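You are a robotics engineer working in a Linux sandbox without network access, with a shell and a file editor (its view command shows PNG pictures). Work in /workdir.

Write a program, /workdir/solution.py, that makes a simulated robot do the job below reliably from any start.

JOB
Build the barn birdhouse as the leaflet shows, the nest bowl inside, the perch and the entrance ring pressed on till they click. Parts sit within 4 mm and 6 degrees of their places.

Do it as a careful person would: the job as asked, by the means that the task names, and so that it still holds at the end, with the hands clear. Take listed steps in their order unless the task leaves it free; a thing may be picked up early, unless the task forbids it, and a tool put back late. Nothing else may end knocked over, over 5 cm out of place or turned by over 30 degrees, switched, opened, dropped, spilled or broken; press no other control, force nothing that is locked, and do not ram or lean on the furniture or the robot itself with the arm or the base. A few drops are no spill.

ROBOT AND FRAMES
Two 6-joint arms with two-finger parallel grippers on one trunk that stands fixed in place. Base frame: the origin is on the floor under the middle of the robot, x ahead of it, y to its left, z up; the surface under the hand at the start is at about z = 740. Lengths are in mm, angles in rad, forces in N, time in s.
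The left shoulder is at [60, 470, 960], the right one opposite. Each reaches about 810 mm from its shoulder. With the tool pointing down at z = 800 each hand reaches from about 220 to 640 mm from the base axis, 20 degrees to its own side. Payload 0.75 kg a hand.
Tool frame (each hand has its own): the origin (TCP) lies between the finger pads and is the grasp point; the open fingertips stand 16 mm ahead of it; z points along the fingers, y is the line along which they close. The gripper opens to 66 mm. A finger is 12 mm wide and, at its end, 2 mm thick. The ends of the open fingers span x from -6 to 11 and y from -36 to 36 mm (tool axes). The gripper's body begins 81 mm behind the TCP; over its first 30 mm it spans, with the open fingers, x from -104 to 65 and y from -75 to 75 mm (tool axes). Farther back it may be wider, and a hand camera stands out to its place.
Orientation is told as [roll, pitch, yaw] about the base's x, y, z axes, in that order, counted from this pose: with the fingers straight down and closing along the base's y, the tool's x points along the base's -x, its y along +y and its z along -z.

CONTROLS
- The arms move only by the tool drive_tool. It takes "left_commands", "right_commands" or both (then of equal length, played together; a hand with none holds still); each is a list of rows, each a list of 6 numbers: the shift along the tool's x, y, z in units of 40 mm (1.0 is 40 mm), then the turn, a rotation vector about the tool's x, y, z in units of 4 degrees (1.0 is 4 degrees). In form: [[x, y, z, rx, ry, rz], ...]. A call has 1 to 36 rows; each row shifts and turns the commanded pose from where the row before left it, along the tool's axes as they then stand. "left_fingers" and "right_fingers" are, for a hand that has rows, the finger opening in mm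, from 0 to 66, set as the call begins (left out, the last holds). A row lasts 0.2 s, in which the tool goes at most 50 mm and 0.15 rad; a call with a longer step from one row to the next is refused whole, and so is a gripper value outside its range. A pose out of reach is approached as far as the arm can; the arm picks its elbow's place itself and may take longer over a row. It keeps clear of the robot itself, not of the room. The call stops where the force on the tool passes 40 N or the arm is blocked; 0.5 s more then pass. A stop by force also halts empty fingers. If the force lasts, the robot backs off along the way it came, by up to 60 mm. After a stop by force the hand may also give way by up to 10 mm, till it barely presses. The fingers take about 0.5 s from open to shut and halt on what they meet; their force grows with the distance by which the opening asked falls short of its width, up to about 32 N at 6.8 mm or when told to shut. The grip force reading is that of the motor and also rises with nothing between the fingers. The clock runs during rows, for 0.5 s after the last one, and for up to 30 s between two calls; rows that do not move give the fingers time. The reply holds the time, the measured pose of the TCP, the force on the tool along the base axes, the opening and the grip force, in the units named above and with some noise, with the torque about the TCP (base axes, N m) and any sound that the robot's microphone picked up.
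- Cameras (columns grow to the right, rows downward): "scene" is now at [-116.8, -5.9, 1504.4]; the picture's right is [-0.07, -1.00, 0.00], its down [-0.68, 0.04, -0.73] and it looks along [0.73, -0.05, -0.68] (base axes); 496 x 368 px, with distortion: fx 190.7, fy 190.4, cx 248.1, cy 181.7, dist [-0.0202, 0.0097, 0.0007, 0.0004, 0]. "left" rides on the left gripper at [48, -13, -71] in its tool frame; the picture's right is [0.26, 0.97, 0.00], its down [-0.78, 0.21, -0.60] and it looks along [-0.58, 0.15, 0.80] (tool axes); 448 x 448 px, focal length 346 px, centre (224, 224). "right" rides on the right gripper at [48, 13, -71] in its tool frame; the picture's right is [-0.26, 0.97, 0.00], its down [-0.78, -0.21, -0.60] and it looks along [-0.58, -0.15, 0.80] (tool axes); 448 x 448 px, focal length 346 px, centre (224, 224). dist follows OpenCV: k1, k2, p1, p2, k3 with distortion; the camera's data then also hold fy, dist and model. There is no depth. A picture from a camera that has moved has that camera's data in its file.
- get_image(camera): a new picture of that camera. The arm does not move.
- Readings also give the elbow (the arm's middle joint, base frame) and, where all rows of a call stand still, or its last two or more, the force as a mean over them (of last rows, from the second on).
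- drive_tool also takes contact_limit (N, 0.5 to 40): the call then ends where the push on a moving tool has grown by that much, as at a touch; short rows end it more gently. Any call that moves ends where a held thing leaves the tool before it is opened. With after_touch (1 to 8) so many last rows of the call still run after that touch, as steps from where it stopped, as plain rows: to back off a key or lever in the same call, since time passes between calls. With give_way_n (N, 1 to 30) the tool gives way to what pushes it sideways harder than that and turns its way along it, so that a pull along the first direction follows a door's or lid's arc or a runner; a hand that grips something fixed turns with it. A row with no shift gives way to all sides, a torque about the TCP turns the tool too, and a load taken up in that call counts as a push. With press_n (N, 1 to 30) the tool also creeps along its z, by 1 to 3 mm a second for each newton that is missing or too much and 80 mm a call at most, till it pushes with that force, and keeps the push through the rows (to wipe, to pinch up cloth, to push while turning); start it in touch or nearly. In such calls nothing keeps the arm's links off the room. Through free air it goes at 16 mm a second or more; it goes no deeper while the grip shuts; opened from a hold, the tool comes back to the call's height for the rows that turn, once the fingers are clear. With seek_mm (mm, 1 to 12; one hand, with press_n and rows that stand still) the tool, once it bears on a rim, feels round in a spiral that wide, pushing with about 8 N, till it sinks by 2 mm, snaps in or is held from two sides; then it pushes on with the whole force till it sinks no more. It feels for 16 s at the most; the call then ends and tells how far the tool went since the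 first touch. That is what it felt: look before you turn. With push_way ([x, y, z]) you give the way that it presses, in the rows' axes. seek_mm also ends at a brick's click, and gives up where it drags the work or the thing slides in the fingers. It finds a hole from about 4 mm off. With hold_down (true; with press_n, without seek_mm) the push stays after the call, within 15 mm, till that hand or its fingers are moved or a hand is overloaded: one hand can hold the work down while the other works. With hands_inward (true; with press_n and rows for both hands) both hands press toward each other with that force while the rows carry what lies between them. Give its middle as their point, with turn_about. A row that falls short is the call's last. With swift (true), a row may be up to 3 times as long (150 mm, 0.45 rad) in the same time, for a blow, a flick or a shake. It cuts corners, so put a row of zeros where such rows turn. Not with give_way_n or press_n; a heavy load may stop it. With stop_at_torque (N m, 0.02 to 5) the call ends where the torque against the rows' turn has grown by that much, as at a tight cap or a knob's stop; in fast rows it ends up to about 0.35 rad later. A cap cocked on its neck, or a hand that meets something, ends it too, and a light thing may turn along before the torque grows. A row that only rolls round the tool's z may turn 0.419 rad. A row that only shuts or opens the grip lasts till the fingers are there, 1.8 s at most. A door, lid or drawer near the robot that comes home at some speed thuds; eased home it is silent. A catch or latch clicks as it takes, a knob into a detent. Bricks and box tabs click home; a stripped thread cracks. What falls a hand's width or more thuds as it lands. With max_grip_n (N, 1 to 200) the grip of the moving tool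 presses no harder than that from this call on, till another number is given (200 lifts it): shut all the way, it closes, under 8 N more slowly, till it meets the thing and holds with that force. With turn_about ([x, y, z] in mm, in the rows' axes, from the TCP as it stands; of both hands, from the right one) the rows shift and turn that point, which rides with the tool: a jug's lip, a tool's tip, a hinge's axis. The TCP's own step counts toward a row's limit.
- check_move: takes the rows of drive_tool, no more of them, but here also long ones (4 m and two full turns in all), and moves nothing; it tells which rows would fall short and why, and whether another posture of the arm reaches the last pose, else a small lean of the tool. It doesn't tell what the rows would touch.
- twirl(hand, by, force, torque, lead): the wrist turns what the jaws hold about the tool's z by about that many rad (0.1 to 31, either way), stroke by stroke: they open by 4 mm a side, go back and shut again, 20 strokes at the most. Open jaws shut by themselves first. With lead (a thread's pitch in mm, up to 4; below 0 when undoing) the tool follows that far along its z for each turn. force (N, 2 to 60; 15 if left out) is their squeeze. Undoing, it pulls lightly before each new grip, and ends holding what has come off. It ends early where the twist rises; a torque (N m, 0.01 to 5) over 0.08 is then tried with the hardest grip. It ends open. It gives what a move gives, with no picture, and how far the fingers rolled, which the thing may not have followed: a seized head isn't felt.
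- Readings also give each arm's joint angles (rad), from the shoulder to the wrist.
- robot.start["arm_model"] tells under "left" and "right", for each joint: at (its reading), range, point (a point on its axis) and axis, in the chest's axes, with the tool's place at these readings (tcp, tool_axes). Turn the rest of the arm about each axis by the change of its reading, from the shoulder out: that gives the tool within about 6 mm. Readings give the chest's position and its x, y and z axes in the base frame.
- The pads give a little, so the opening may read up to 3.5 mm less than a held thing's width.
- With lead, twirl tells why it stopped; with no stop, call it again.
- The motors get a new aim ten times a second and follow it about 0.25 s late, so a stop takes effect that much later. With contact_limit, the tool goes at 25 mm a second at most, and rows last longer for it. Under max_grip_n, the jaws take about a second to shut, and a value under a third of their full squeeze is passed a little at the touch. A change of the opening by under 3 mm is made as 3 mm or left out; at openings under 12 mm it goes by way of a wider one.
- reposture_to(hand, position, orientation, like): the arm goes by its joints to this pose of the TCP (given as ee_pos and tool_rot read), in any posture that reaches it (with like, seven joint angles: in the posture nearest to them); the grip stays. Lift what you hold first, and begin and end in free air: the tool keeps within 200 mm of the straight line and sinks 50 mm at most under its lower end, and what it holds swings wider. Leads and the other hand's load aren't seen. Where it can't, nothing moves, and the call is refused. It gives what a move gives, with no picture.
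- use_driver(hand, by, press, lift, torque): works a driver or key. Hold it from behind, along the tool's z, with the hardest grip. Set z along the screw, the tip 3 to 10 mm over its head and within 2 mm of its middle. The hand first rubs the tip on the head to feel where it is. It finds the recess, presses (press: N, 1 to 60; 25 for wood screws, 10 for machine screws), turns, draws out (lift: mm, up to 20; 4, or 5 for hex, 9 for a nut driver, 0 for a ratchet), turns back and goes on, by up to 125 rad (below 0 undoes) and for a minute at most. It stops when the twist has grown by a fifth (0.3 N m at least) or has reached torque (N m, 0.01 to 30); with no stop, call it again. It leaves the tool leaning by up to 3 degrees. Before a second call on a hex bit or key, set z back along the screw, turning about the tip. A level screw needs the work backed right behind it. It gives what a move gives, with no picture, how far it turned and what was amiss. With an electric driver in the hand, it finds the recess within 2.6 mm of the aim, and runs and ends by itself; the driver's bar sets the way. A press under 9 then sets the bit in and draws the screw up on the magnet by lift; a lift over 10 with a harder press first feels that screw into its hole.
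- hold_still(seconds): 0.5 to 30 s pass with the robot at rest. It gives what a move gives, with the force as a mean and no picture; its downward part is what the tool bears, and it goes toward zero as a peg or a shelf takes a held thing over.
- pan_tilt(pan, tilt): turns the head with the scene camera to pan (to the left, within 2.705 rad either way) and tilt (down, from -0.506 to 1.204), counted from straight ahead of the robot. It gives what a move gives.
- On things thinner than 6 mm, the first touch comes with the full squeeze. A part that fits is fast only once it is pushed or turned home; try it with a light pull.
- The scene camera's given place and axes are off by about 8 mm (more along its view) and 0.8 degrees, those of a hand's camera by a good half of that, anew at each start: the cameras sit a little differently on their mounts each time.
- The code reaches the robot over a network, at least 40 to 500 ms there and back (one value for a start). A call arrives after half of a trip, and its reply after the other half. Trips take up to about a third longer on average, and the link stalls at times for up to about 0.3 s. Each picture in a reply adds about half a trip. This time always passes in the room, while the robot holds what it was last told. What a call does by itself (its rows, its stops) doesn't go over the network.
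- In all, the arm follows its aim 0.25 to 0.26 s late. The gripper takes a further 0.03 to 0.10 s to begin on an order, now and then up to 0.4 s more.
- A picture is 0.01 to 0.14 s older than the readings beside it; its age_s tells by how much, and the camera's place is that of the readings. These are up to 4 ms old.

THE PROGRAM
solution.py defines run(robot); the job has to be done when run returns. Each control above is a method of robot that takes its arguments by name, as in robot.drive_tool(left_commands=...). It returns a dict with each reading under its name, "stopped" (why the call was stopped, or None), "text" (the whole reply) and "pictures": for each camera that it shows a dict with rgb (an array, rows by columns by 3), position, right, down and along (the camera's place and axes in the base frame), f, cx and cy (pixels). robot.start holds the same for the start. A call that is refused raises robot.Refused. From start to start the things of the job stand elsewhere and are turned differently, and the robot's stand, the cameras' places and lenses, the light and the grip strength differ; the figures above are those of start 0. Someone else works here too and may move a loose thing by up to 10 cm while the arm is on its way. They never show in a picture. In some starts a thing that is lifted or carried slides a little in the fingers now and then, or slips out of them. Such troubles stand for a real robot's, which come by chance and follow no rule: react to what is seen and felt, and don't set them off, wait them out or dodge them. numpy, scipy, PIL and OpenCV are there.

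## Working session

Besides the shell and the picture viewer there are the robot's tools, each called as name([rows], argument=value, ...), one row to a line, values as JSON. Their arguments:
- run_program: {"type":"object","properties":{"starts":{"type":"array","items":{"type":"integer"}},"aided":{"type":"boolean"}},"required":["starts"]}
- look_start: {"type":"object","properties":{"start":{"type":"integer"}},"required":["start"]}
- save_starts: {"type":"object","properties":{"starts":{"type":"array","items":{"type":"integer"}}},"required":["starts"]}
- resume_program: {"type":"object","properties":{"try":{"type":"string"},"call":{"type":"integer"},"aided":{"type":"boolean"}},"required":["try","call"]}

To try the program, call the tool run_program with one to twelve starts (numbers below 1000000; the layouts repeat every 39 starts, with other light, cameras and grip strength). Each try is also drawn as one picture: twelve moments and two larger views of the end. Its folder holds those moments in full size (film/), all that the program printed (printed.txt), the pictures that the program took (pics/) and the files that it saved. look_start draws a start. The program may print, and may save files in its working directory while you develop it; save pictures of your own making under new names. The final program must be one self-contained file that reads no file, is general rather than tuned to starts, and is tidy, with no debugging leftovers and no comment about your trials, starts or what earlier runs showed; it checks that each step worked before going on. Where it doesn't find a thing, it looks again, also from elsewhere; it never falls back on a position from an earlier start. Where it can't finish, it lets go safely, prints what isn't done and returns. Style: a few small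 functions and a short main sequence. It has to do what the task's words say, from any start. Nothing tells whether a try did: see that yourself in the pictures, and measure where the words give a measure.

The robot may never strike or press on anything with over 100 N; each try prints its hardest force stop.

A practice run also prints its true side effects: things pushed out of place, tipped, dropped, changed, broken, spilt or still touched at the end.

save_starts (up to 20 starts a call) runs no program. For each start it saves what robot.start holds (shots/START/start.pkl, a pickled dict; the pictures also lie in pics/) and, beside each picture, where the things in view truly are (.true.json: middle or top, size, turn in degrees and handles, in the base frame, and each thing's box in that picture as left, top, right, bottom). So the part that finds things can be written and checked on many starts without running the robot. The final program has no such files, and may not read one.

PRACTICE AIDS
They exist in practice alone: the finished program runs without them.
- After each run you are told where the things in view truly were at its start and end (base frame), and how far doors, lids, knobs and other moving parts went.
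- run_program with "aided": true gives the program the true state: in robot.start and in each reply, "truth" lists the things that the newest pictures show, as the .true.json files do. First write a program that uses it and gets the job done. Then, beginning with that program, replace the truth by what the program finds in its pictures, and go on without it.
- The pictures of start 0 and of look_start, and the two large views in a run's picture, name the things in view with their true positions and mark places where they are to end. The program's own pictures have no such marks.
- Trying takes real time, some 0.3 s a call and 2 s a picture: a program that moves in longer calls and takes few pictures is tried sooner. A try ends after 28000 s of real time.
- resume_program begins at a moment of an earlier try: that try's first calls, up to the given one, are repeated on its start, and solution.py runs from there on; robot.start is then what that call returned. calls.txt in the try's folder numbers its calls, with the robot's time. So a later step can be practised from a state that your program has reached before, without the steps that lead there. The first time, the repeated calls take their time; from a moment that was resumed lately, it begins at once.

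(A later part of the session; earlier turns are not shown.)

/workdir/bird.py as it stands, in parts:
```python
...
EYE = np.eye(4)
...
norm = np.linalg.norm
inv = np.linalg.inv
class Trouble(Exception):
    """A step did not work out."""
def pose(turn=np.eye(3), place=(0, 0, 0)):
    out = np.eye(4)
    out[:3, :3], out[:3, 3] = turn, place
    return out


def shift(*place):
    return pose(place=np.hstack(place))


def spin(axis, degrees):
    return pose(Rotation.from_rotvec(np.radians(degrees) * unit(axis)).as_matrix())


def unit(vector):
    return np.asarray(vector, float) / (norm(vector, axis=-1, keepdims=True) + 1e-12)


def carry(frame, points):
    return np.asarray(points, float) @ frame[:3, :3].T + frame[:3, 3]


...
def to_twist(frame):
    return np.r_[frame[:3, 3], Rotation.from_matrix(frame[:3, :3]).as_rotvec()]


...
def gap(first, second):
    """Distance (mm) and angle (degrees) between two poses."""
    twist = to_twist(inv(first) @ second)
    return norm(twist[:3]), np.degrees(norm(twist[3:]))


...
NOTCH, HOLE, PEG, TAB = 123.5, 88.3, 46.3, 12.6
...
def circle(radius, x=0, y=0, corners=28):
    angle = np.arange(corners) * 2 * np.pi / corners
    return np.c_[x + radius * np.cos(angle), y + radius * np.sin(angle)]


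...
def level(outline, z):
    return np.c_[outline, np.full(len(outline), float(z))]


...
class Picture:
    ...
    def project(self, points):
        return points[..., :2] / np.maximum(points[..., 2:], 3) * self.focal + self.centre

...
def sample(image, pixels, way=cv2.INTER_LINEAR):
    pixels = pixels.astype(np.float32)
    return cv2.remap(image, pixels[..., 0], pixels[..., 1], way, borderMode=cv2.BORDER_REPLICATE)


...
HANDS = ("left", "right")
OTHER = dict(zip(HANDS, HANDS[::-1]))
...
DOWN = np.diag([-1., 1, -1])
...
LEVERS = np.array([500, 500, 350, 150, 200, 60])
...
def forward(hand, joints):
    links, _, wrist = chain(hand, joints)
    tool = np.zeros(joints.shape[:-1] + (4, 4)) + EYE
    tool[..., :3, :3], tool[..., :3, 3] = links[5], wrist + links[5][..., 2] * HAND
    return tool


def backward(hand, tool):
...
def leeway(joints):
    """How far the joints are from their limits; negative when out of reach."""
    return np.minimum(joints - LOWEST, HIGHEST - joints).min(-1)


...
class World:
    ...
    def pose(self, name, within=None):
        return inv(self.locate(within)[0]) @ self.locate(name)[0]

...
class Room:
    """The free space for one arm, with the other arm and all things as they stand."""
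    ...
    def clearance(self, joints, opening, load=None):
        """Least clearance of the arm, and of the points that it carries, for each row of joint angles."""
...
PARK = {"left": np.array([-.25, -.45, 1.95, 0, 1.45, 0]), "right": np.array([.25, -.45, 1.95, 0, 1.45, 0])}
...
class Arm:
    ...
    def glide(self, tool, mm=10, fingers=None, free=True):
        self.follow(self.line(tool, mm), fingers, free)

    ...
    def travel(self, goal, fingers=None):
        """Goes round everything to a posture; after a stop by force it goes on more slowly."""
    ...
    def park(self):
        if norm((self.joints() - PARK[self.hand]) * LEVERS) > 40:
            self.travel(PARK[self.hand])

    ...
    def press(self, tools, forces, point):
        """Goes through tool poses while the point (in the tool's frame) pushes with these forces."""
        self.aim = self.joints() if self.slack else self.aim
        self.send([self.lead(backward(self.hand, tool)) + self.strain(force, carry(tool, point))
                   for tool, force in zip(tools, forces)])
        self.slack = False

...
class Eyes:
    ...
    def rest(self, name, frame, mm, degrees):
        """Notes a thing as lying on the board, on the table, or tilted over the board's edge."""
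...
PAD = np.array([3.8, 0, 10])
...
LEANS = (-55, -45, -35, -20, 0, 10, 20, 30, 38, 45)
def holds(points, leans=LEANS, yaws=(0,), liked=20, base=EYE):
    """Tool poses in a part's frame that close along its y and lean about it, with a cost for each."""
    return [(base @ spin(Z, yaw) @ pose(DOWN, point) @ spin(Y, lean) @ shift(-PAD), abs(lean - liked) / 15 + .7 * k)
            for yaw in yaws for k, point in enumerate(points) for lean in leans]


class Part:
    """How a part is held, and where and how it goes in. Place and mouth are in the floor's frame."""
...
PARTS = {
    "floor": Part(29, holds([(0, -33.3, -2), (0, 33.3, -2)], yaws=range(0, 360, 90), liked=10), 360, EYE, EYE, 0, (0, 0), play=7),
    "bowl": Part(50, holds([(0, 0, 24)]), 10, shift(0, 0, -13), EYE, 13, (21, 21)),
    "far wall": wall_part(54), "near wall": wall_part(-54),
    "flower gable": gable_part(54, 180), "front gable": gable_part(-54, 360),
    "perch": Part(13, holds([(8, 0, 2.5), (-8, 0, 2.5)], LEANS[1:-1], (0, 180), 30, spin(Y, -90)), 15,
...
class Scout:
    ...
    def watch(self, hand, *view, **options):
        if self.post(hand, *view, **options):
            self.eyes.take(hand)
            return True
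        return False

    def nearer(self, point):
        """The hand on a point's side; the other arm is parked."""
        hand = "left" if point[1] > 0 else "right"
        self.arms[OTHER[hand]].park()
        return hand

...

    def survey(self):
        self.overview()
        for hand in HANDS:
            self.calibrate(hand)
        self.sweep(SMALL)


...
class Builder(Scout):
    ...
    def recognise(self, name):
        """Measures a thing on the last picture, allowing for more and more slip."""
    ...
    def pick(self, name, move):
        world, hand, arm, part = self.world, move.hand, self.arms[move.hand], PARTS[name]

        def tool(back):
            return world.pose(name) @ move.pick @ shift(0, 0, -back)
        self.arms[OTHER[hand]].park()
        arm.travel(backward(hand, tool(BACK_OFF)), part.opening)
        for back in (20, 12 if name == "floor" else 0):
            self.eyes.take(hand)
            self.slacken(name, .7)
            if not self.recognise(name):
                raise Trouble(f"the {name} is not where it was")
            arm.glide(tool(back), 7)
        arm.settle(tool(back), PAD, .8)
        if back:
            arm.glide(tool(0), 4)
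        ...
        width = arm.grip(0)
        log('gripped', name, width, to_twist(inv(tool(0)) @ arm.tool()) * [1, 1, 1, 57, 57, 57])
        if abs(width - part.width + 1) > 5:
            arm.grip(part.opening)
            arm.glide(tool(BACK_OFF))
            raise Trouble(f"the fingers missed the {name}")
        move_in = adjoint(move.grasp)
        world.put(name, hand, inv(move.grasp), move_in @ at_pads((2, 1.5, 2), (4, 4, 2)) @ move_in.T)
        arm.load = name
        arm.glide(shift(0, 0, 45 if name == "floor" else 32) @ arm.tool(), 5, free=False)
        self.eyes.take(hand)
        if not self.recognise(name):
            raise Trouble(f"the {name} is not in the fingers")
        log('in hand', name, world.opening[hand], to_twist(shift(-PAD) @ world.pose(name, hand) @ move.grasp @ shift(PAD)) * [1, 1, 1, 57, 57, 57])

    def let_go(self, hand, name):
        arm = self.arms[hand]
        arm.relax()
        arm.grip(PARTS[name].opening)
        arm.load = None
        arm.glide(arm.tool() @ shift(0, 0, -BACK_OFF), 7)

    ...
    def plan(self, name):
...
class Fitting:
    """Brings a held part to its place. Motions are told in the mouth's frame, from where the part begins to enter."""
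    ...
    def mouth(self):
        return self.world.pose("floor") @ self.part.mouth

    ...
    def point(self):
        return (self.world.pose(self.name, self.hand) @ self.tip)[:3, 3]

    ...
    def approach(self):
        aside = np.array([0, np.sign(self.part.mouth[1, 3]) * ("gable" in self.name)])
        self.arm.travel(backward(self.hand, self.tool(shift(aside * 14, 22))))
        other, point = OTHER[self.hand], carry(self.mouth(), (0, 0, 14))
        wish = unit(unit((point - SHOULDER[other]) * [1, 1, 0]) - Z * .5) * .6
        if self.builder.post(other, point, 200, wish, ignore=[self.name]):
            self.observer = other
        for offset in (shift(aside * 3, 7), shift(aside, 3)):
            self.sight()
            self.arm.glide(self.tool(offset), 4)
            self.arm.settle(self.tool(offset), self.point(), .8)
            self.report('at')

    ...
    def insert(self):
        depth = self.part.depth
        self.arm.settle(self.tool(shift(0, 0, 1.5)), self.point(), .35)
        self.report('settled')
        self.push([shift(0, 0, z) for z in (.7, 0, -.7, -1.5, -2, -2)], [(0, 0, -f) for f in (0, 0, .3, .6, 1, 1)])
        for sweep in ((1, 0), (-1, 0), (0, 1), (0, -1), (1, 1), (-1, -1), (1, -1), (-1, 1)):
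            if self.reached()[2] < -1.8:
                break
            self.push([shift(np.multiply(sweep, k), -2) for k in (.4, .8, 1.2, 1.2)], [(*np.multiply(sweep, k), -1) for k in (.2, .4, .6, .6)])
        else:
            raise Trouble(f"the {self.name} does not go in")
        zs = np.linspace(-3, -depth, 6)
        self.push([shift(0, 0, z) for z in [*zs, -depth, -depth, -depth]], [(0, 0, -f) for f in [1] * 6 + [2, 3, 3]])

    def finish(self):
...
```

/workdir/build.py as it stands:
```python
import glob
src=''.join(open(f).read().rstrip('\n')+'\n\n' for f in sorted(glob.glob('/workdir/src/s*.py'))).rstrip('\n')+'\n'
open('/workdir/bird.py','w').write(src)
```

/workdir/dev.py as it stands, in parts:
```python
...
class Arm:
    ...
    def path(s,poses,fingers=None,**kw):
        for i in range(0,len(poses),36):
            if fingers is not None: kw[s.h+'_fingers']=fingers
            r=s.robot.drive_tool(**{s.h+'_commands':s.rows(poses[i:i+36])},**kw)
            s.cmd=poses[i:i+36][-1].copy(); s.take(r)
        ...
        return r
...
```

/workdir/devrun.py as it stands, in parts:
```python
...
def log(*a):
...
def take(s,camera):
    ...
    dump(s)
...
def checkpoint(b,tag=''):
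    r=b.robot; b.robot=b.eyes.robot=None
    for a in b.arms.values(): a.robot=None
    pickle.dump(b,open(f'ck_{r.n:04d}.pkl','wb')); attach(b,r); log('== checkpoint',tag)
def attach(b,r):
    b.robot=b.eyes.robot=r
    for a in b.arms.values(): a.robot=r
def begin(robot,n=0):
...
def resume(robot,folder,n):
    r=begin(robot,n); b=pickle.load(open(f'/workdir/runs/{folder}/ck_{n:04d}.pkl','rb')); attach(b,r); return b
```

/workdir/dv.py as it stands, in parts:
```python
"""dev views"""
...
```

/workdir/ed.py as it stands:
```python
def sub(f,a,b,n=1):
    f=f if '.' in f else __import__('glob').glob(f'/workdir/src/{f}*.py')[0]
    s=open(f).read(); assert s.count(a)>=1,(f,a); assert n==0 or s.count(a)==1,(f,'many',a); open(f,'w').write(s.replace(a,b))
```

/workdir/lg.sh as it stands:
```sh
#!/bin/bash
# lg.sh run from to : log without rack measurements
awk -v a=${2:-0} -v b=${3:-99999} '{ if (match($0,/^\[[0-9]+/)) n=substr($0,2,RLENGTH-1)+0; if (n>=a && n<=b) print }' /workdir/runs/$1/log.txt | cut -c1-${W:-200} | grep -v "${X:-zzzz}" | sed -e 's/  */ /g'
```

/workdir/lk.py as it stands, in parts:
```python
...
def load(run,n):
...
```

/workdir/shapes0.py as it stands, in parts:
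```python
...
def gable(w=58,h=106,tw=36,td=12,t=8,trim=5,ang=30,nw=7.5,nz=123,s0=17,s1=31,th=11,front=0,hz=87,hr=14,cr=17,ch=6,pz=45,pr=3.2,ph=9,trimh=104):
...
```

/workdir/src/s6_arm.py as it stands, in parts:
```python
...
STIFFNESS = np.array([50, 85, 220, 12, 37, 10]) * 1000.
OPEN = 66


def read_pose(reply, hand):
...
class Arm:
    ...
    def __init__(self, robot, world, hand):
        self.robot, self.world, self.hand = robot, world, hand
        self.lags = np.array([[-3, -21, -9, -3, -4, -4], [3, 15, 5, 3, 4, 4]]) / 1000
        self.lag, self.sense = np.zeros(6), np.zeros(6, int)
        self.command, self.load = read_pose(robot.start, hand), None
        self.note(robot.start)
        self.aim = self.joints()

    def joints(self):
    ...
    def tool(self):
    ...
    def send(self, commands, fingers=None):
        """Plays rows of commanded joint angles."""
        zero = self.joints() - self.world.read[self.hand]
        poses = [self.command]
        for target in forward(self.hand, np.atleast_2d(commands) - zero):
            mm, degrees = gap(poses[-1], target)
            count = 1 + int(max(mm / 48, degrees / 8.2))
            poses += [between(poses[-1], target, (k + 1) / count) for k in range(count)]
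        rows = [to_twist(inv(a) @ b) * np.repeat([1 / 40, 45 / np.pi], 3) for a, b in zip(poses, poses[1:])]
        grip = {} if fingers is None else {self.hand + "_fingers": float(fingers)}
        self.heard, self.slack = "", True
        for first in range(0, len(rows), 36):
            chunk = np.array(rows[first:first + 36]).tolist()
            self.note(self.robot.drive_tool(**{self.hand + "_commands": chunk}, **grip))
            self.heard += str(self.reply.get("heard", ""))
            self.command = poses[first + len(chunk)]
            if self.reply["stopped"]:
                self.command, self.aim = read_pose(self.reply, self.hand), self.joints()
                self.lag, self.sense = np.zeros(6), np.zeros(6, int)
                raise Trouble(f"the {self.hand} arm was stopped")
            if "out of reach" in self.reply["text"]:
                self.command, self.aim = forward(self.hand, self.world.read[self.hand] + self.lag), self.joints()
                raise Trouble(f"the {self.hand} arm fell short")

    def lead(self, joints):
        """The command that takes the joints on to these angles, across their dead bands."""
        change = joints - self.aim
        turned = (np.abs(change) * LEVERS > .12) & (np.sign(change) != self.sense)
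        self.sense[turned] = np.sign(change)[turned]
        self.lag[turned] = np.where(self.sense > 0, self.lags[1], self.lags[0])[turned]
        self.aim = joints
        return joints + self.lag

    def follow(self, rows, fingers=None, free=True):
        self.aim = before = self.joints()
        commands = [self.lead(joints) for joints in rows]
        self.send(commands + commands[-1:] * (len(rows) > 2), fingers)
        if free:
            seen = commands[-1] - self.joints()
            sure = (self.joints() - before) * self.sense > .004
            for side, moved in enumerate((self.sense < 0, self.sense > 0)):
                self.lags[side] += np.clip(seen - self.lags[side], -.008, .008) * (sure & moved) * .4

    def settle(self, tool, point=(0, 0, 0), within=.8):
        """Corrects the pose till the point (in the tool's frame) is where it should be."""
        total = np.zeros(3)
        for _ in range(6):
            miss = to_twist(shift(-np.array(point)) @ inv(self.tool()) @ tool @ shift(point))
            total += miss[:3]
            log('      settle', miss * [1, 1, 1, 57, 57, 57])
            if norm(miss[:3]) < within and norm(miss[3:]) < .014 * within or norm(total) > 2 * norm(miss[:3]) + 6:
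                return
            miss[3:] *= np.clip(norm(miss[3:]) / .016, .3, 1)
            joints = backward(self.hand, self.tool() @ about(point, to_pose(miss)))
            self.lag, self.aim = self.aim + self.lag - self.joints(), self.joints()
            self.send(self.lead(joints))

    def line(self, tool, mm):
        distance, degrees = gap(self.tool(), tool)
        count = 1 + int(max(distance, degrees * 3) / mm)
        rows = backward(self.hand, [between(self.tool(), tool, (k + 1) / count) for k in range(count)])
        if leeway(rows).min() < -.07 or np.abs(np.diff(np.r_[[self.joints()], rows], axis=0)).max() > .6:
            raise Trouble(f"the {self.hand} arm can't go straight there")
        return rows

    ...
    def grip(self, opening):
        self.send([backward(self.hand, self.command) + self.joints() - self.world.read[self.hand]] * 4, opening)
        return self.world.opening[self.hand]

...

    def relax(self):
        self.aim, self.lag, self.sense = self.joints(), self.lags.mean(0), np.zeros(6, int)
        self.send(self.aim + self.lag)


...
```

View /workdir/v/a.png

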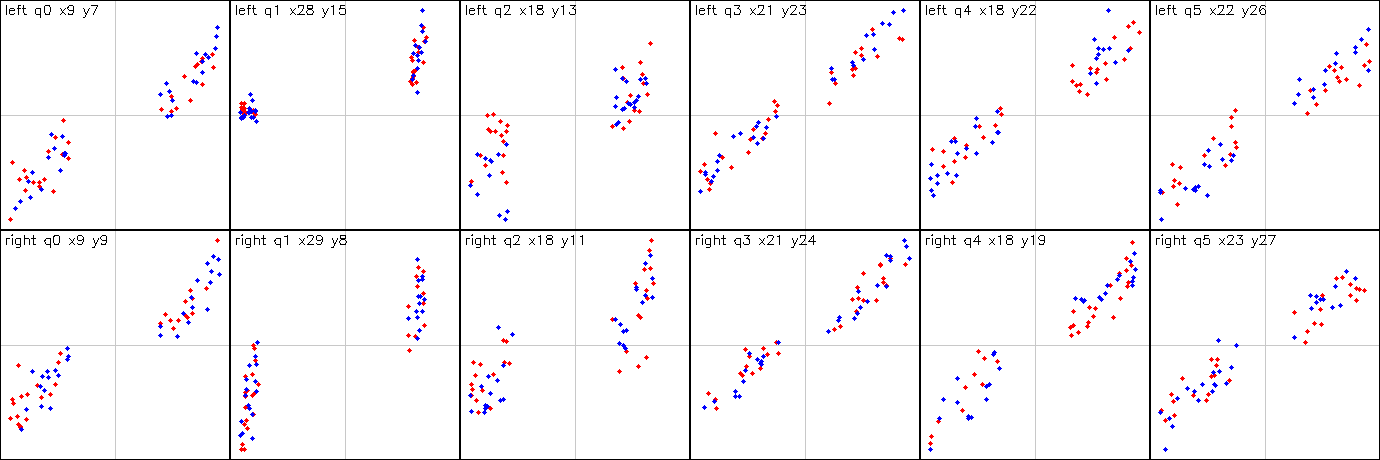

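```bash
cd /workdir && cat > t4.py <<'EOF'
from dv import *
np.set_printoptions(precision=2,suppress=True,linewidth=150)
o=pickle.load(open('runs/013_start2/log.pkl','rb'))
for h in HANDS:
  for mode in (0,1):
    R=[x for x in o if x[0]==h and x[1]==mode]; q0,d,c,q1,q2=[np.array([x[k] for x in R]) for k in range(2,7)]
    lag=c-q1; L=np.array([[np.median(lag[(d[:,j]>0)==s,j]) for j in range(6)] for s in (0,1)])
    res=lag-np.where(d>0,L[1],L[0]); 
    ok=np.ones(len(d),bool) if h=='right' else d[:,1]>0
    T=np.array([to_twist(inv(forward(h,a))@forward(h,a+r)) for a,r in zip(q1[ok],res[ok])])
    W=np.array([(forward(h,a+r)-forward(h,a))[:3,3] for a,r in zip(q1[ok],res[ok])])
    hd=q1[0,0]; W=W@spin(Z,np.degrees(hd))[:3,:3]
    print(h,mode,'lags',(L*1000).round(1).tolist(),'\n  joint sd',res[ok].std(0)*1000,'cart sd (rad,tan,z)',W.std(0),'rot',T[:,3:].std(0)*1000)
    print('  corr q1,q2,q4',np.corrcoef(res[ok][:,[1,2,4]].T)[[0,0,1],[1,2,2]], 'q3,q5,q0',np.corrcoef(res[ok][:,[3,5,0]].T)[[0,0,1],[1,2,2]])
    if mode==1 and h=='right':
        print(np.c_[d[:,1]*1000,d[:,2]*1000,res*1000,W].round(1))
EOF
python t4.py
```

```text
left 0 lags [[-2.1, -25.3, -9.1, -5.6, -4.8, -2.5], [3.3, 10.9, 6.7, -0.5, 0.8, 6.7]] 
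  joint sd [0.9  1.67 2.32 2.42 2.25 2.84] cart sd (rad,tan,z) [0.6  0.49 0.76] rot [1.63 3.04 2.84]
  corr q1,q2,q4 [-0.65  0.75 -0.55] q3,q5,q0 [-0.22 -0.29  0.12]
left 1 lags [[-2.0, -23.8, -7.2, -4.9, -3.6, 2.1], [3.5, 9.9, 6.8, -3.1, -1.3, 2.4]] 
  joint sd [0.74 2.26 1.92 1.29 2.51 3.03] cart sd (rad,tan,z) [0.56 0.32 0.95] rot [2.3  2.63 3.05]
  corr q1,q2,q4 [-0.6   0.7  -0.64] q3,q5,q0 [-0.31 -0.43  0.05]
right 0 lags [[-2.4, -19.3, -11.0, -5.6, -2.9, -3.2], [2.4, 15.2, 6.2, 1.2, 3.2, 4.9]] 
  joint sd [1.13 1.71 2.59 2.22 2.18 3.08] cart sd (rad,tan,z) [0.54 0.37 0.67] rot [2.38 2.47 2.76]
  corr q1,q2,q4 [-0.47  0.63 -0.61] q3,q5,q0 [-0.54 -0.64  0.57]
right 1 lags [[-2.5, -20.0, -8.6, -4.8, -1.2, -2.3], [2.6, 15.4, 6.1, 1.1, 1.9, 0.5]] 
  joint sd [1.05 1.55 1.79 2.11 2.36 2.97] cart sd (rad,tan,z) [0.39 0.44 0.5 ] rot [2.23 2.44 2.9 ]
  corr q1,q2,q4 [-0.54  0.63 -0.68] q3,q5,q0 [-0.39 -0.38  0.21]
[[-3.8  7.   0.  -1.3  1.3  0.5  0.3  2.1 -0.4  0.1  0.1]
 [-1.   5.9  0.  -0.6  0.   0.  -1.5 -1.8  0.3  0.   0.2]
 [ 2.8  5.3  0.1 -0.   0.2 -3.7 -0.1  0.6  0.1 -0.6  0.2]
 [-1.2 -2.5 -0.1  0.3  2.5 -0.6 -3.2  4.  -0.1 -0.1 -0.8]
 [-4.4  3.  -0.8  1.   0.5 -4.7 -1.5  3.7  0.2 -1.1 -0.2]
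 [-2.1 -0.7  0.5  1.9 -2.1 -1.  -0.6 -0.6  0.8  0.  -0.1]
 [-3.6  2.8  1.3 -1.4  2.  -4.6 -0.6  1.5 -0.2 -0.3  0.3]
 [ 3.1 -7.1  2.4  0.7 -2.7 -1.1  2.8  5.1  0.5  0.7  0.6]
 [ 3.4  1.3  0.5  2.  -2.2 -0.   2.1  1.9  0.2  0.1 -0.2]
 [ 3.9 -4.8  0.2  0.   0.6  1.6  0.1 -1.5 -0.2  0.4 -0.3]
 [ 3.3  2.1 -0.6 -1.6 -1.  -2.8 -2.1 -0.2  0.8 -0.7  1. ]
 [-0.9 -2.   1.7  1.3 -0.5 -3.7  2.9  2.7 -0.2 -0.  -0.1]
 [-0.7 -2.1 -1.7 -1.9  2.8 -0.2 -5.4  2.2  0.2 -0.6 -0.1]
 [ 3.1 -4.4  0.1  2.3 -1.7  0.1  3.6 -2.6 -0.2 -0.  -0.4]
 [-2.   5.9 -1.1  3.7 -3.  -0.6  2.5  3.   0.3 -0.6 -0.6]
 [ 4.8 -4.9  1.5  1.2  0.8 -2.5  0.6 -2.5 -0.2  0.1 -0.5]
 [ 3.3 -4.  -0.  -0.5  0.2  2.6  0.6 -1.6 -0.2  0.4 -0. ]
 [-4.8  1.9 -0.8 -0.3  0.7  1.3  1.3  0.2 -0.5 -0.1 -0.1]
 [ 0.7  4.5 -0.3 -1.6 -1.9  0.7  2.6  7.1  0.  -0.1  1.1]
 [ 4.4  2.6 -0.6 -0.7  0.1  2.5 -1.4 -7.9  0.1  0.3  0.1]
 [ 3.1 -3.   1.5 -3.4  0.  -0.5 -3.9 -0.2  1.   0.6  1.3]
 [-2.9  6.9 -1.2  0.4 -0.5  1.7 -0.4 -0.9  0.1 -0.2 -0.1]
 [-2.7 -5.   0.6 -2.2  1.1 -0.7 -1.5  0.3  0.1  0.2  0.6]
 [-5.   4.5 -1.8  0.5 -2.1  1.4 -1.5 -3.3  0.8 -0.4  0.2]
 [ 4.3 -2.8 -0.1  1.5 -4.9  0.2  2.4  0.9  1.  -0.   0.7]
 [-2.6 -6.9  0.   0.9 -0.9 -3.   0.9 -0.8  0.1 -0.6  0.1]
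 [ 3.4  6.6 -1.8  0.1 -3.1  2.1  3.3 -0.3  0.1 -0.3  0.7]
 [ 4.2 -5.4 -0.6 -1.1 -1.8  3.4  0.6 -3.1  0.3  0.4  0.7]
 [-3.4 -4.6  1.8 -2.   1.   0.4 -3.7  3.7  0.6  0.8  0.4]
 [-1.3  2.6  0.6 -1.6  1.5  1.2 -4.1 -2.9  0.4  0.5  0. ]]
```

```bash
cd /workdir && cat > t4.py <<'EOF'
from dv import *
np.set_printoptions(precision=2,suppress=True,linewidth=150)
o=pickle.load(open('runs/013_start2/log.pkl','rb'))
C=[];A=[];G=[]
for h in HANDS:
    R=[x for x in o if x[0]==h]; q0,d,c,q1,q2=[np.array([x[k] for x in R]) for k in range(2,7)]
    lag=c-q1; L=np.array([[np.median(lag[(d[:,j]>0)==s,j]) for j in range(6)] for s in (0,1)])
    ok=np.ones(len(d),bool) if h=='right' else d[:,1]>0
    act=q1+np.where(d>0,L[1],L[0])
    f=lambda q:(lambda F:np.r_[F[:3,3],Rotation.from_matrix(F[:3,:3]@DOWN).as_euler('xyz')*1000,q*1000])(forward(h,q))
    C.append(np.array([f(q) for q in c[ok]])); A.append(np.array([f(q) for q in act[ok]]))
for j,n in enumerate('x y z r p yaw q0 q1 q2 q3 q4 q5'.split()):
    gs=np.exp(np.linspace(np.log(.5),np.log(4),600)) if j<3 else np.exp(np.linspace(np.log(1.2),np.log(20),900))
    P=[sum(abs(np.exp(2j*np.pi*a[:,j]/g).sum())**2/len(a) for a in A)/2 for g in gs]; k=np.argmax(P)
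    e=np.hstack([(a-c)[:,j] for a,c in zip(A,C)])
    print(n,f'grid {gs[k]:.3f} power {P[k]:.1f}  sd {e.std():.2f} kurt {np.mean((e-e.mean())**4)/e.var()**2:.1f} autocorr {np.corrcoef(e[1:],e[:-1])[0,1]:.2f}')
EOF
python t4.py
```

```text
x grid 0.622 power 7.1  sd 0.48 kurt 2.2 autocorr 0.11
y grid 0.500 power 4.0  sd 0.51 kurt 2.7 autocorr 0.02
z grid 0.994 power 6.1  sd 0.69 kurt 3.5 autocorr 0.05
r grid 5.207 power 5.0  sd 2.31 kurt 2.5 autocorr -0.06
p grid 5.339 power 3.6  sd 2.78 kurt 2.4 autocorr 0.02
yaw grid 1.913 power 3.5  sd 2.78 kurt 3.4 autocorr -0.14
q0 grid 1.736 power 5.8  sd 1.02 kurt 3.5 autocorr 0.03
q1 grid 2.381 power 3.9  sd 1.77 kurt 2.7 autocorr 0.05
q2 grid 4.609 power 3.3  sd 2.31 kurt 3.2 autocorr -0.03
q3 grid 1.335 power 4.7  sd 2.18 kurt 2.8 autocorr -0.02
q4 grid 1.842 power 5.3  sd 2.33 kurt 2.4 autocorr -0.02
q5 grid 2.657 power 5.9  sd 3.19 kurt 2.4 autocorr 0.00
```

```bash
cd /workdir
python - <<'EOF'
from ed import sub
s=open('src/s6_arm.py').read()
a=s.index('    def lead(self, joints):'); b=s.index('    def line(self, tool, mm):')
s=s[:a]+'''    def lead(self, joints):
        """The command that takes the joints on to these angles, across their dead bands."""
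        change, self.aim = joints - self.aim, joints
        self.sense = np.where(np.abs(change) * LEVERS > .12, np.sign(change), self.sense)
        return joints + self.sag + self.sense * self.drag

    def learn(self, before):
        """Corrects sag and drag by where the joints came to rest after a free move."""
        short = np.clip(self.aim - self.joints(), -.02, .02) * np.abs(self.sense)
        stuck = np.abs(self.joints() - before) < .0006
        short = np.where(stuck, np.clip(short * 2, -.004, .004), short)
        self.sag = self.sag + short * [.35, .6, .4, .35, .35, .3]
        self.drag = np.clip(self.drag + np.clip(short * self.sense, -.004, .004) * .1, DRAG * .4, DRAG * 1.7)

    def follow(self, rows, fingers=None, free=True):
        self.aim = before = self.joints()
        commands = [self.lead(joints) for joints in rows]
        self.send(commands + commands[-1:], fingers)
        if free:
            self.learn(before)

    def settle(self, tool, point=(0, 0, 0), within=.8, axis=Z):
        """Corrects the pose till the point (in the tool's frame) is in place, most exactly across the axis."""
        total = np.zeros(3)
        for _ in range(8):
            now = self.tool()
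            miss, turn = carry(tool, point) - carry(now, point), gap(now, tool)[1]
            total += miss
            log('      settle', miss, round(turn, 2))
            if norm(miss - .6 * (miss @ axis) * axis) < within and turn < within + .2 or norm(total) > 2 * norm(miss) + 6:
                return
            self.sense = np.zeros(6)
            self.follow(backward(self.hand, [tool]))

'''+s[b:]
s=s.replace('''        self.lags = np.array([[-3, -21, -9, -3, -4, -4], [3, 15, 5, 3, 4, 4]]) / 1000
        self.lag, self.sense = np.zeros(6), np.zeros(6, int)
''','''        self.sag, self.drag, self.sense = np.array([0, -.004, -.001, 0, 0, 0]), DRAG, np.zeros(6)
''').replace('''                self.lag, self.sense = np.zeros(6), np.zeros(6, int)
''','''                self.sense = np.zeros(6)
''').replace('''forward(self.hand, self.world.read[self.hand] + self.lag), self.joints()''','''read_pose(self.reply, self.hand), self.joints()''').replace('''        self.aim, self.lag, self.sense = self.joints(), self.lags.mean(0), np.zeros(6, int)
        self.send(self.aim + self.lag)''','''        self.aim, self.sense = self.joints(), np.zeros(6)
        self.send(self.aim + self.sag, fingers)''').replace('def relax(self):','def relax(self, fingers=None):').replace('''OPEN = 66
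''','''DRAG = np.array([2.6, 17.6, 7.4, 2, 2, 2.5]) / 1000
OPEN = 66
''').replace('''        self.send([backward(self.hand, self.command) + self.joints() - self.world.read[self.hand]] * 4, opening)
''','''        self.sense = np.zeros(6)
        self.send([self.joints() + self.sag] * 4, opening)
''')
s=s[:s.index('''
    def relax(''')]+s[s.index('\n\nHULLS'):]
open('src/s6_arm.py','w').write(s)
sub('sa','''        arm.relax()
        arm.grip(PARTS[name].opening)
''','''        arm.sag = arm.unladen
        arm.grip(PARTS[name].opening)
''')
sub('sa','''        arm.load = name
''','''        arm.load, arm.unladen = name, arm.sag
''')
sub('sa','''for back in (20, 12 if name == "floor" else 0):''','''for back in ((26, 17) if name == "floor" else (20, 0)):''')
sub('s8',"holds([(0, -33.3, -2), (0, 33.3, -2)], yaws=range(0, 360, 90), liked=10)","holds([(0, -33.3, -2), (0, 33.3, -2)], LEANS[2:-1], range(0, 360, 90), 10)")
sub('sa','''self.arm.settle(self.tool(offset), self.point(), .8)''','''self.arm.settle(self.tool(offset), self.point(), 1.2, self.mouth()[:3, 2])''')
sub('sa','''self.arm.settle(self.tool(shift(0, 0, 1.5)), self.point(), .35)''','''self.arm.settle(self.tool(shift(0, 0, 1.5)), self.point(), .5, self.mouth()[:3, 2])''')
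sub('s9','''    def survey(self):''','''    def orient(self, name):
        """Tells which way round the perch or the hat lies, by the dark of its socket or slot."""
        world, eyes = self.world, self.eyes
        frame = world.pose(name)
        for side in (1, -1, 0):
            wish = -Z if name == "hat" else frame[:3, 2] * side - Z * .6
            if self.watch(self.nearer(frame[:3, 3]), frame[:3, 3], 150, wish * 2, ignore=[name]) and self.recognise(name):
                toward = unit(world.pose(eyes.eye, name)[:3, 3])[2]
                if name == "hat":
                    marks, flip = [level(np.outer([-5, 5], way), 23.5) for way in np.eye(2)], spin(Z, 90)
                else:
                    marks, flip = [level(circle(radius), np.sign(toward) * 18) for radius in (1.2, 4.3)], spin(X, 180)
                seen = [eyes.picture.project(carry(world.pose(name, eyes.eye), points)) for points in marks]
                inner, outer = [np.median(sample(eyes.picture.tint, pixels[None])[..., 0]) for pixels in seen]
                log('orient', name, toward, inner, outer)
                if abs(toward) > .45:
                    right = inner < outer if name == "hat" else (inner < outer - .15) == (toward < 0)
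                    return eyes.rest(name, world.pose(name) @ (EYE if right else flip), 1, 2)
        raise Trouble(f"it can't be seen which way the {name} lies")

    def survey(self):''')
sub('devrun.py',"attach(b,r); return b","attach(b,r)\n    for a in b.arms.values():\n        if not hasattr(a,'sag'): a.sag=a.lags.mean(0); a.drag=DRAG; a.unladen=a.sag\n    return b")
EOF
python build.py; cat > solution.py <<'EOF'
import sys; sys.path.insert(0,'/workdir')
from devrun import *
def run(robot):
    b=resume(robot,'012_start2',291)
    try:
        b.orient('perch')
        for name in ('perch','ring'):
            move=b.plan(name); b.pick(name,move); b.f=f=Fitting(b,name,move); f.approach(); checkpoint(b,'at '+name)
            f.insert(); f.finish(); checkpoint(b,'done '+name)
    except Exception: log(traceback.format_exc())
    checkpoint(b)
EOF
```

```text
(no output)
```

resume_program(try="012_start2", call=291)

```text
start 2: the program ran to its end; ended at 585 s after 34 calls; force stops 0; side effects: bird perch is still touched; picture: runs/014_start2/film.png
truly, at the start (base frame, mm): birdhouse floor middle [470.0, -20.0, 759.0], turned -90.0 degrees; nest bowl middle [415.0, -152.0, 763.0], turned -37.0 degrees; front gable middle [625.0, 160.0, 820.0], turned -90.0 degrees; flower gable middle [630.0, 305.0, 820.0], turned -90.0 degrees; window wall middle [530.0, 302.0, 804.0], turned -90.0 degrees; roof panel middle [630.0, -275.0, 783.0], turned -158.0 degrees; window wall middle [530.0, 158.0, 804.0], turned -90.0 degrees; roof panel middle [560.0, -275.0, 783.0], turned -158.0 degrees; ridge beam middle [471.0, 175.0, 765.0], turned 25.0 degrees; wooden cupola middle [359.0, 364.0, 763.0], turned -17.0 degrees; cupola roof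 middle [340.0, 301.0, 758.0], turned -179.0 degrees; rooster vane middle [475.0, -221.0, 772.0], turned -90.0 degrees; entrance ring middle [500.0, -302.0, 752.0], turned -158.0 degrees; wooden perch middle [371.0, -326.0, 752.0], turned 73.0 degrees; birdhouse project board middle [500.0, -20.0, 749.0], turned -90.0 degrees
truly, at the end (base frame, mm): birdhouse floor middle [403.0, 14.0, 759.0], turned -1.0 degrees; nest bowl middle [403.0, 25.0, 775.0], turned 105.0 degrees; front gable middle [400.0, -30.0, 835.0], turned -1.0 degrees; flower gable middle [404.0, 82.0, 833.0], turned -1.0 degrees; window wall middle [456.0, 27.0, 820.0], turned -91.0 degrees; roof panel middle [630.0, -275.0, 783.0], turned -9.0 degrees; window wall middle [348.0, 28.0, 820.0], turned -91.0 degrees; roof panel middle [560.0, -275.0, 783.0], turned -9.0 degrees; ridge beam middle [471.0, 175.0, 765.0], turned 25.0 degrees; wooden cupola middle [359.0, 364.0, 763.0], turned -17.0 degrees; cupola roof middle [340.0, 301.0, 758.0], turned -179.0 degrees; rooster vane middle [475.0, -221.0, 772.0], turned -90.0 degrees; entrance ring middle [500.0, -302.0, 752.0], turned -158.0 degrees; wooden perch middle [401.0, -49.0, 821.0], turned 4.0 degrees; birdhouse project board middle [500.0, -20.0, 749.0], turned -90.0 degrees; birdhouse leaflet middle [801.0, -47.0, 873.0], turned -85.0 degrees
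```

```bash
cd /workdir && X=': ok' ./lg.sh 014_start2 | cut -c1-150; ls runs/014_start2 | grep look | tr '\n' ' '
```

```text
[295 538s] orient perch -0.8053410485368223 3.9821606 4.0753093
[295 538s] plan perch right 9.575041946536727 lean -90.0 rock 0.0
[300 548s] settle [ 1.57 -2.03 -0.19] 0.43
[301 549s] settle [-0.56 -1.25 0.18] 0.25
[302 550s] settle [-0.55 -0.73 -1.49] 0.38
[303 551s] settle [ 0.18 -0.45 0.19] 0.06
[304 552s] gripped perch 11.5 [ 0.47 0.53 0.09 -0.04 0.11 -0.05]
[306 554s] in hand perch 11.5 [ 0.01 0.71 0.2 0.11 0.4 -0.24]
[310 570s] sight left [ 1.9 2.8 17.89 0.46 -0.1 0.67] sd [0.44 0.44 0.23 0.53 0.75 3.59]
[311 570s] sight right [ 1.12 2.88 18.15 0.49 0.26 0.29] sd [0.3 0.25 0.19 0.27 0.36 3.22]
[312 573s] settle [-1.03 -1.47 -1.54] 0.58
[313 574s] settle [-0.4 -1.18 -0. ] 0.43
[313 574s] at [ 0.41 0. 5.83 -0.01 0.41 0.13] sd [0.3 0.24 0.19 0.27 0.36 3.22]
[314 574s] sight left [ 0.82 -0.15 6.08 0.14 1.07 0.39] sd [0.44 0.42 0.23 0.55 0.81 3.34]
[315 574s] sight right [0.47 0.04 6.49 0.02 0.5 0.26] sd [0.29 0.24 0.19 0.27 0.36 3.05]
[316 576s] settle [-0.12 -0.97 -1.55] 0.27
[317 576s] settle [-0.25 -0.77 -1.19] 0.3
[318 577s] settle [-0.04 -0.22 0.43] 0.31
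[318 577s] at [ 0.04 -0.43 2.78 0.24 0.15 0.11] sd [0.29 0.24 0.19 0.27 0.36 3.05]
[318 577s] == checkpoint at perch
[318 577s] settle [-0.05 1.28 0.43] 0.31
[319 578s] settle [1.21 0.16 1.53] 0.2
[320 579s] settle [-1.78 1.47 0.65] 0.24
[321 580s] settle [-0.16 0.48 -0.06] 0.16
[321 580s] settled [ 0.16 0.06 1.98 0.01 -0.16 -0. ] sd [0.29 0.24 0.19 0.27 0.36 3.05]
[322 582s] push [-2.26 2.31 -6.73 0.04 0.97 0.41] sd [0.29 0.24 0.19 0.27 0.36 3.05]
[323 584s] push [ -5.46 2.54 -17.87 -0.17 2.04 0.42] sd [0.29 0.24 0.19 0.27 0.36 3.05]
[324 584s] l floor: NO q0.15 n195 s1.1 d0.5/0.1
[324 584s] l far wall: NO q0.09 n324 s1.9 d0.3/0.2
[324 584s] l near wall: NO q0.20 n247 s1.7 d0.4/0.2
[324 584s] l flower gable: NO q0.12 n202 s0.9 d0.3/0.1
[324 584s] l front gable: NO q0.06 n246 s0.4 d0.1/0.1
[324 584s] l perch: NO q0.35 n19 s0.2 d0.2/0.2
[324 584s] l perch: NO q0.43 n19 s1.2 d0.9/5.3
[324 584s] l perch: NO q0.27 n35 s1.0 d5.6/4.9
[324 584s] sight left [ -1.49 2.44 -11.16 -0.26 3.81 0.35] sd [1.35 0.58 1.07 0.78 1.97 3.21]
[325 584s] r floor: NO q0.00 n0 s0.0 d0.0/0.0
[325 584s] r floor: NO q0.00 n0 s0.0 d0.0/0.0
[325 584s] r floor: NO q0.00 n0 s0.0 d0.0/0.0
[325 584s] r front gable: NO q0.04 n60 s0.3 d0.1/0.1
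[325 584s] r perch: NO q0.00 n0 s0.0 d0.0/0.0
[325 584s] r perch: NO q0.00 n0 s0.0 d0.0/0.0
[325 584s] r perch: NO q0.00 n0 s0.0 d0.0/0.0
[325 584s] sight right [ -1.51 2.56 -10.96 -0.29 3.76 0.28] sd [1.35 0.58 1.07 0.78 1.97 3.21]
[325 584s] Traceback (most recent call last):
 File "solution.py", line 9, in run
 f.insert(); f.finish(); checkpoint(b,'done '+name)
 ~~~~~~~~^^
 File "/workdir/bird.py", line 1535, in finish
 self.sight()
 ~~~~~~~~~~^^
 File "/workdir/bird.py", line 1501, in sight
 raise Trouble(f"the {self.name} is not in the fingers")
bird.Trouble: the perch is not in the fingers

[325 584s] == checkpoint 
look_0295.pkl look_0297.pkl look_0299.pkl look_0306.pkl look_0310.pkl look_0311.pkl look_0314.pkl look_0315.pkl look_0324.pkl look_0325.pkl 
```

```bash
cd /workdir && python lk.py 014_start2 295@perch! 295@perch 314 315 324 325 c=3
```

```text
(no output)
```

View /workdir/v/a.png

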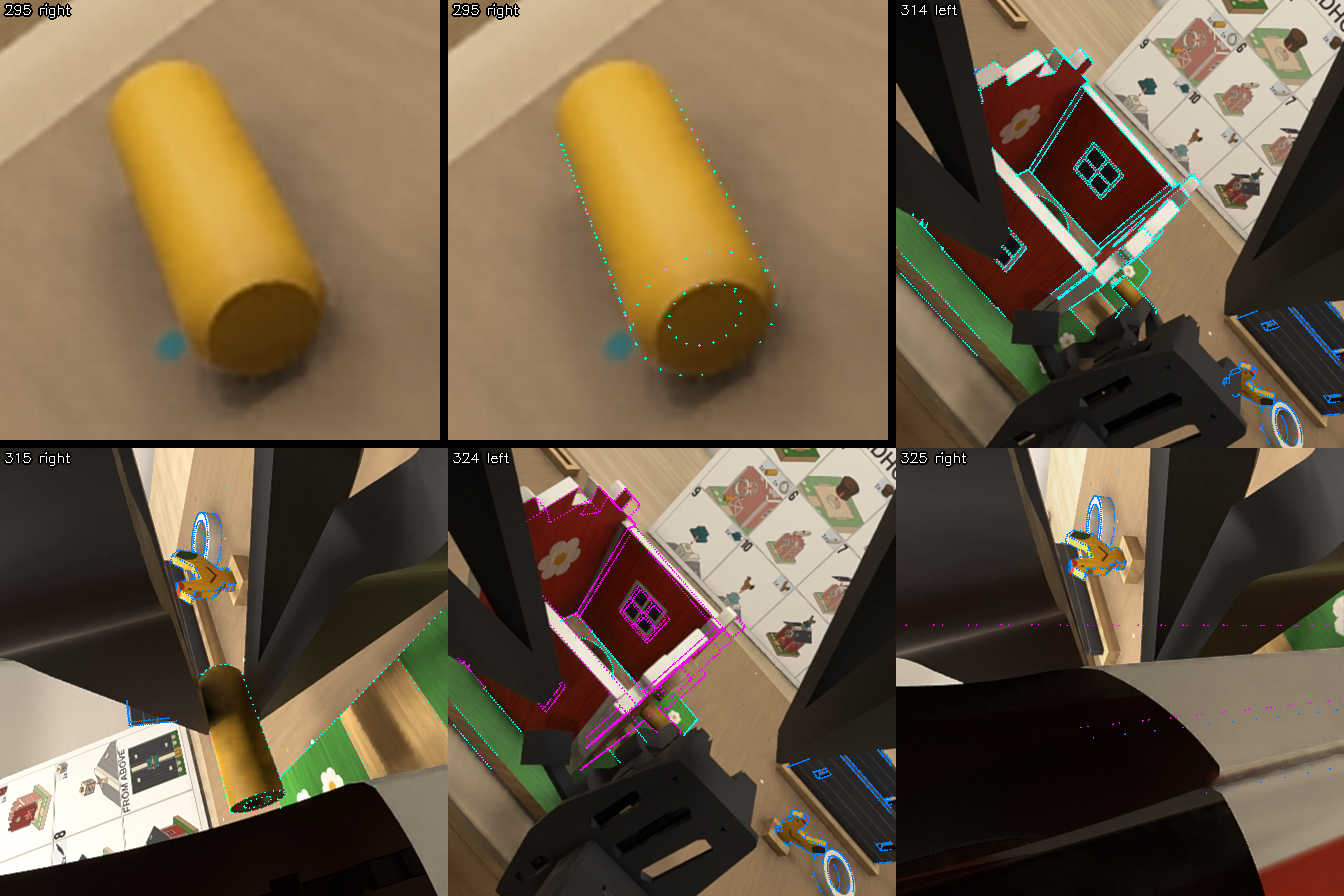

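```bash
cd /workdir
python - <<'EOF'
from ed import sub
sub('s8','''    "perch": Part(13, holds([(8, 0, 2.5), (-8, 0, 2.5)], LEANS[1:-1], (0, 180), 30, spin(Y, -90)), 15,
''','''    "perch": Part(13, holds([(8, 0, 2.5)], (30, 38), (0,), 38, spin(Y, -90))
                  + holds([(-8, 0, 2.5)], (-55, -48), (180,), 0, spin(Y, -90)), 15,
''')
sub('s8','''def ease(world, name,''','''PINCHES = {"perch": holds([(0, -73, PEG + 4)], range(-30, 31, 10), (0, 180), 0),
           "ring": holds([(0, -62, HOLE + 22)], range(-30, 31, 10), (0, 180), 0)}


def pinching(world, name):
    """The hand and the tool's pose on the floor for squeezing a part home against the front gable."""
    options = []
    for hand, (grasp, cost) in itertools.product(HANDS, PINCHES[name]):
        joints = backward(hand, [world.pose("floor") @ grasp @ shift(0, 0, -back) for back in (0, 45, 90)])
        clear = Room(world, hand, rival=PARK[OTHER[hand]]).clearance(joints, OPEN).min()
        options.append((min(leeway(joints).min() * 40, clear, 6) - cost, len(options), hand, grasp))
    return max(options)[2:]


def ease(world, name,''')
sub('sa','''    def shift_aside(self, name):''','''    def clinch(self, name):
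        """Squeezes the perch or the ring home, with one finger behind the gable. True at a click."""
        hand, grasp = pinching(self.world, name)
        arm, clear = self.arms[hand], 150 - grasp[2, 3]

        def tool(back):
            return self.world.pose("floor") @ grasp @ shift(0, 0, -back)
        self.arms[OTHER[hand]].park()
        arm.travel(backward(hand, tool(clear)), OPEN)
        for back in (clear, 15, 0):
            arm.glide(tool(back), 7)
            self.eyes.take(hand)
            self.recognise("floor")
        arm.settle(tool(0), PAD, .8)
        log('clinch', hand, arm.grip(0), arm.heard, arm.reply[hand + '_gripper_force'])
        self.eyes.take(hand)
        clicked = "click" in arm.heard
        arm.grip(OPEN)
        arm.glide(tool(clear), 8)
        return clicked

    def shift_aside(self, name):''')
sub('sa','''        self.arm.press([self.tool(motion) for motion in motions], np.array(forces, float) @ self.mouth()[:3, :3].T, self.point())''','''        forces = np.array(forces) @ self.mouth()[:3, :3].T * (.25 if self.name in PINCHES else 1)
        self.arm.press([self.tool(motion) for motion in motions], forces, self.point())''')
sub('sa',"""'lean', np.degrees(np.arctan2(move.grasp[2, 0], -move.grasp[2, 2])).round(),""","""'z', move.grasp[:3, 2],""")
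EOF
python build.py; cat > solution.py <<'EOF'
import sys; sys.path.insert(0,'/workdir')
from devrun import *
def run(robot):
    b=resume(robot,'012_start2',291)
    try:
        b.orient('perch')
        for name in ('perch','ring'):
            move=b.plan(name); b.pick(name,move); b.f=f=Fitting(b,name,move); f.approach(); checkpoint(b,'at '+name)
            f.insert(); f.finish(); checkpoint(b,'done '+name); b.clinch(name); checkpoint(b,'clinched '+name)
    except Exception: log(traceback.format_exc())
    checkpoint(b)
EOF
```

```text
(no output)
```

resume_program(try="012_start2", call=291)

```text
start 2: the program ran to its end; ended at 690 s after 98 calls; force stops 0; side effects: none; picture: runs/015_start2/film.png
truly, at the start (base frame, mm): birdhouse floor middle [470.0, -20.0, 759.0], turned -90.0 degrees; nest bowl middle [415.0, -152.0, 763.0], turned -37.0 degrees; front gable middle [625.0, 160.0, 820.0], turned -90.0 degrees; flower gable middle [630.0, 305.0, 820.0], turned -90.0 degrees; window wall middle [530.0, 302.0, 804.0], turned -90.0 degrees; roof panel middle [630.0, -275.0, 783.0], turned -158.0 degrees; window wall middle [530.0, 158.0, 804.0], turned -90.0 degrees; roof panel middle [560.0, -275.0, 783.0], turned -158.0 degrees; ridge beam middle [471.0, 175.0, 765.0], turned 25.0 degrees; wooden cupola middle [359.0, 364.0, 763.0], turned -17.0 degrees; cupola roof middle [340.0, 301.0, 758.0], turned -179.0 degrees; rooster vane middle [475.0, -221.0, 772.0], turned -90.0 degrees; entrance ring middle [500.0, -302.0, 752.0], turned -158.0 degrees; wooden perch middle [371.0, -326.0, 752.0], turned 73.0 degrees; birdhouse project board middle [500.0, -20.0, 749.0], turned -90.0 degrees
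truly, at the end (base frame, mm): birdhouse floor middle [406.0, 9.0, 759.0], turned 1.0 degrees; nest bowl middle [406.0, 19.0, 775.0], turned 107.0 degrees; front gable middle [407.0, -40.0, 833.0], turned 1.0 degrees; flower gable middle [405.0, 73.0, 833.0], turned 1.0 degrees; window wall middle [460.0, 19.0, 817.0], turned -89.0 degrees; roof panel middle [630.0, -275.0, 783.0], turned -2.0 degrees; window wall middle [352.0, 18.0, 817.0], turned -89.0 degrees; roof panel middle [560.0, -275.0, 783.0], turned -2.0 degrees; ridge beam middle [471.0, 175.0, 765.0], turned 25.0 degrees; wooden cupola middle [359.0, 364.0, 763.0], turned -17.0 degrees; cupola roof middle [340.0, 301.0, 758.0], turned -179.0 degrees; rooster vane middle [475.0, -221.0, 772.0], turned -90.0 degrees; entrance ring middle [340.0, -135.0, 752.0], turned 14.0 degrees; wooden perch middle [407.0, -57.0, 818.0], turned 1.0 degrees; birdhouse project board middle [500.0, -20.0, 749.0], turned -90.0 degrees; birdhouse leaflet middle [801.0, -47.0, 873.0], turned -85.0 degrees
```

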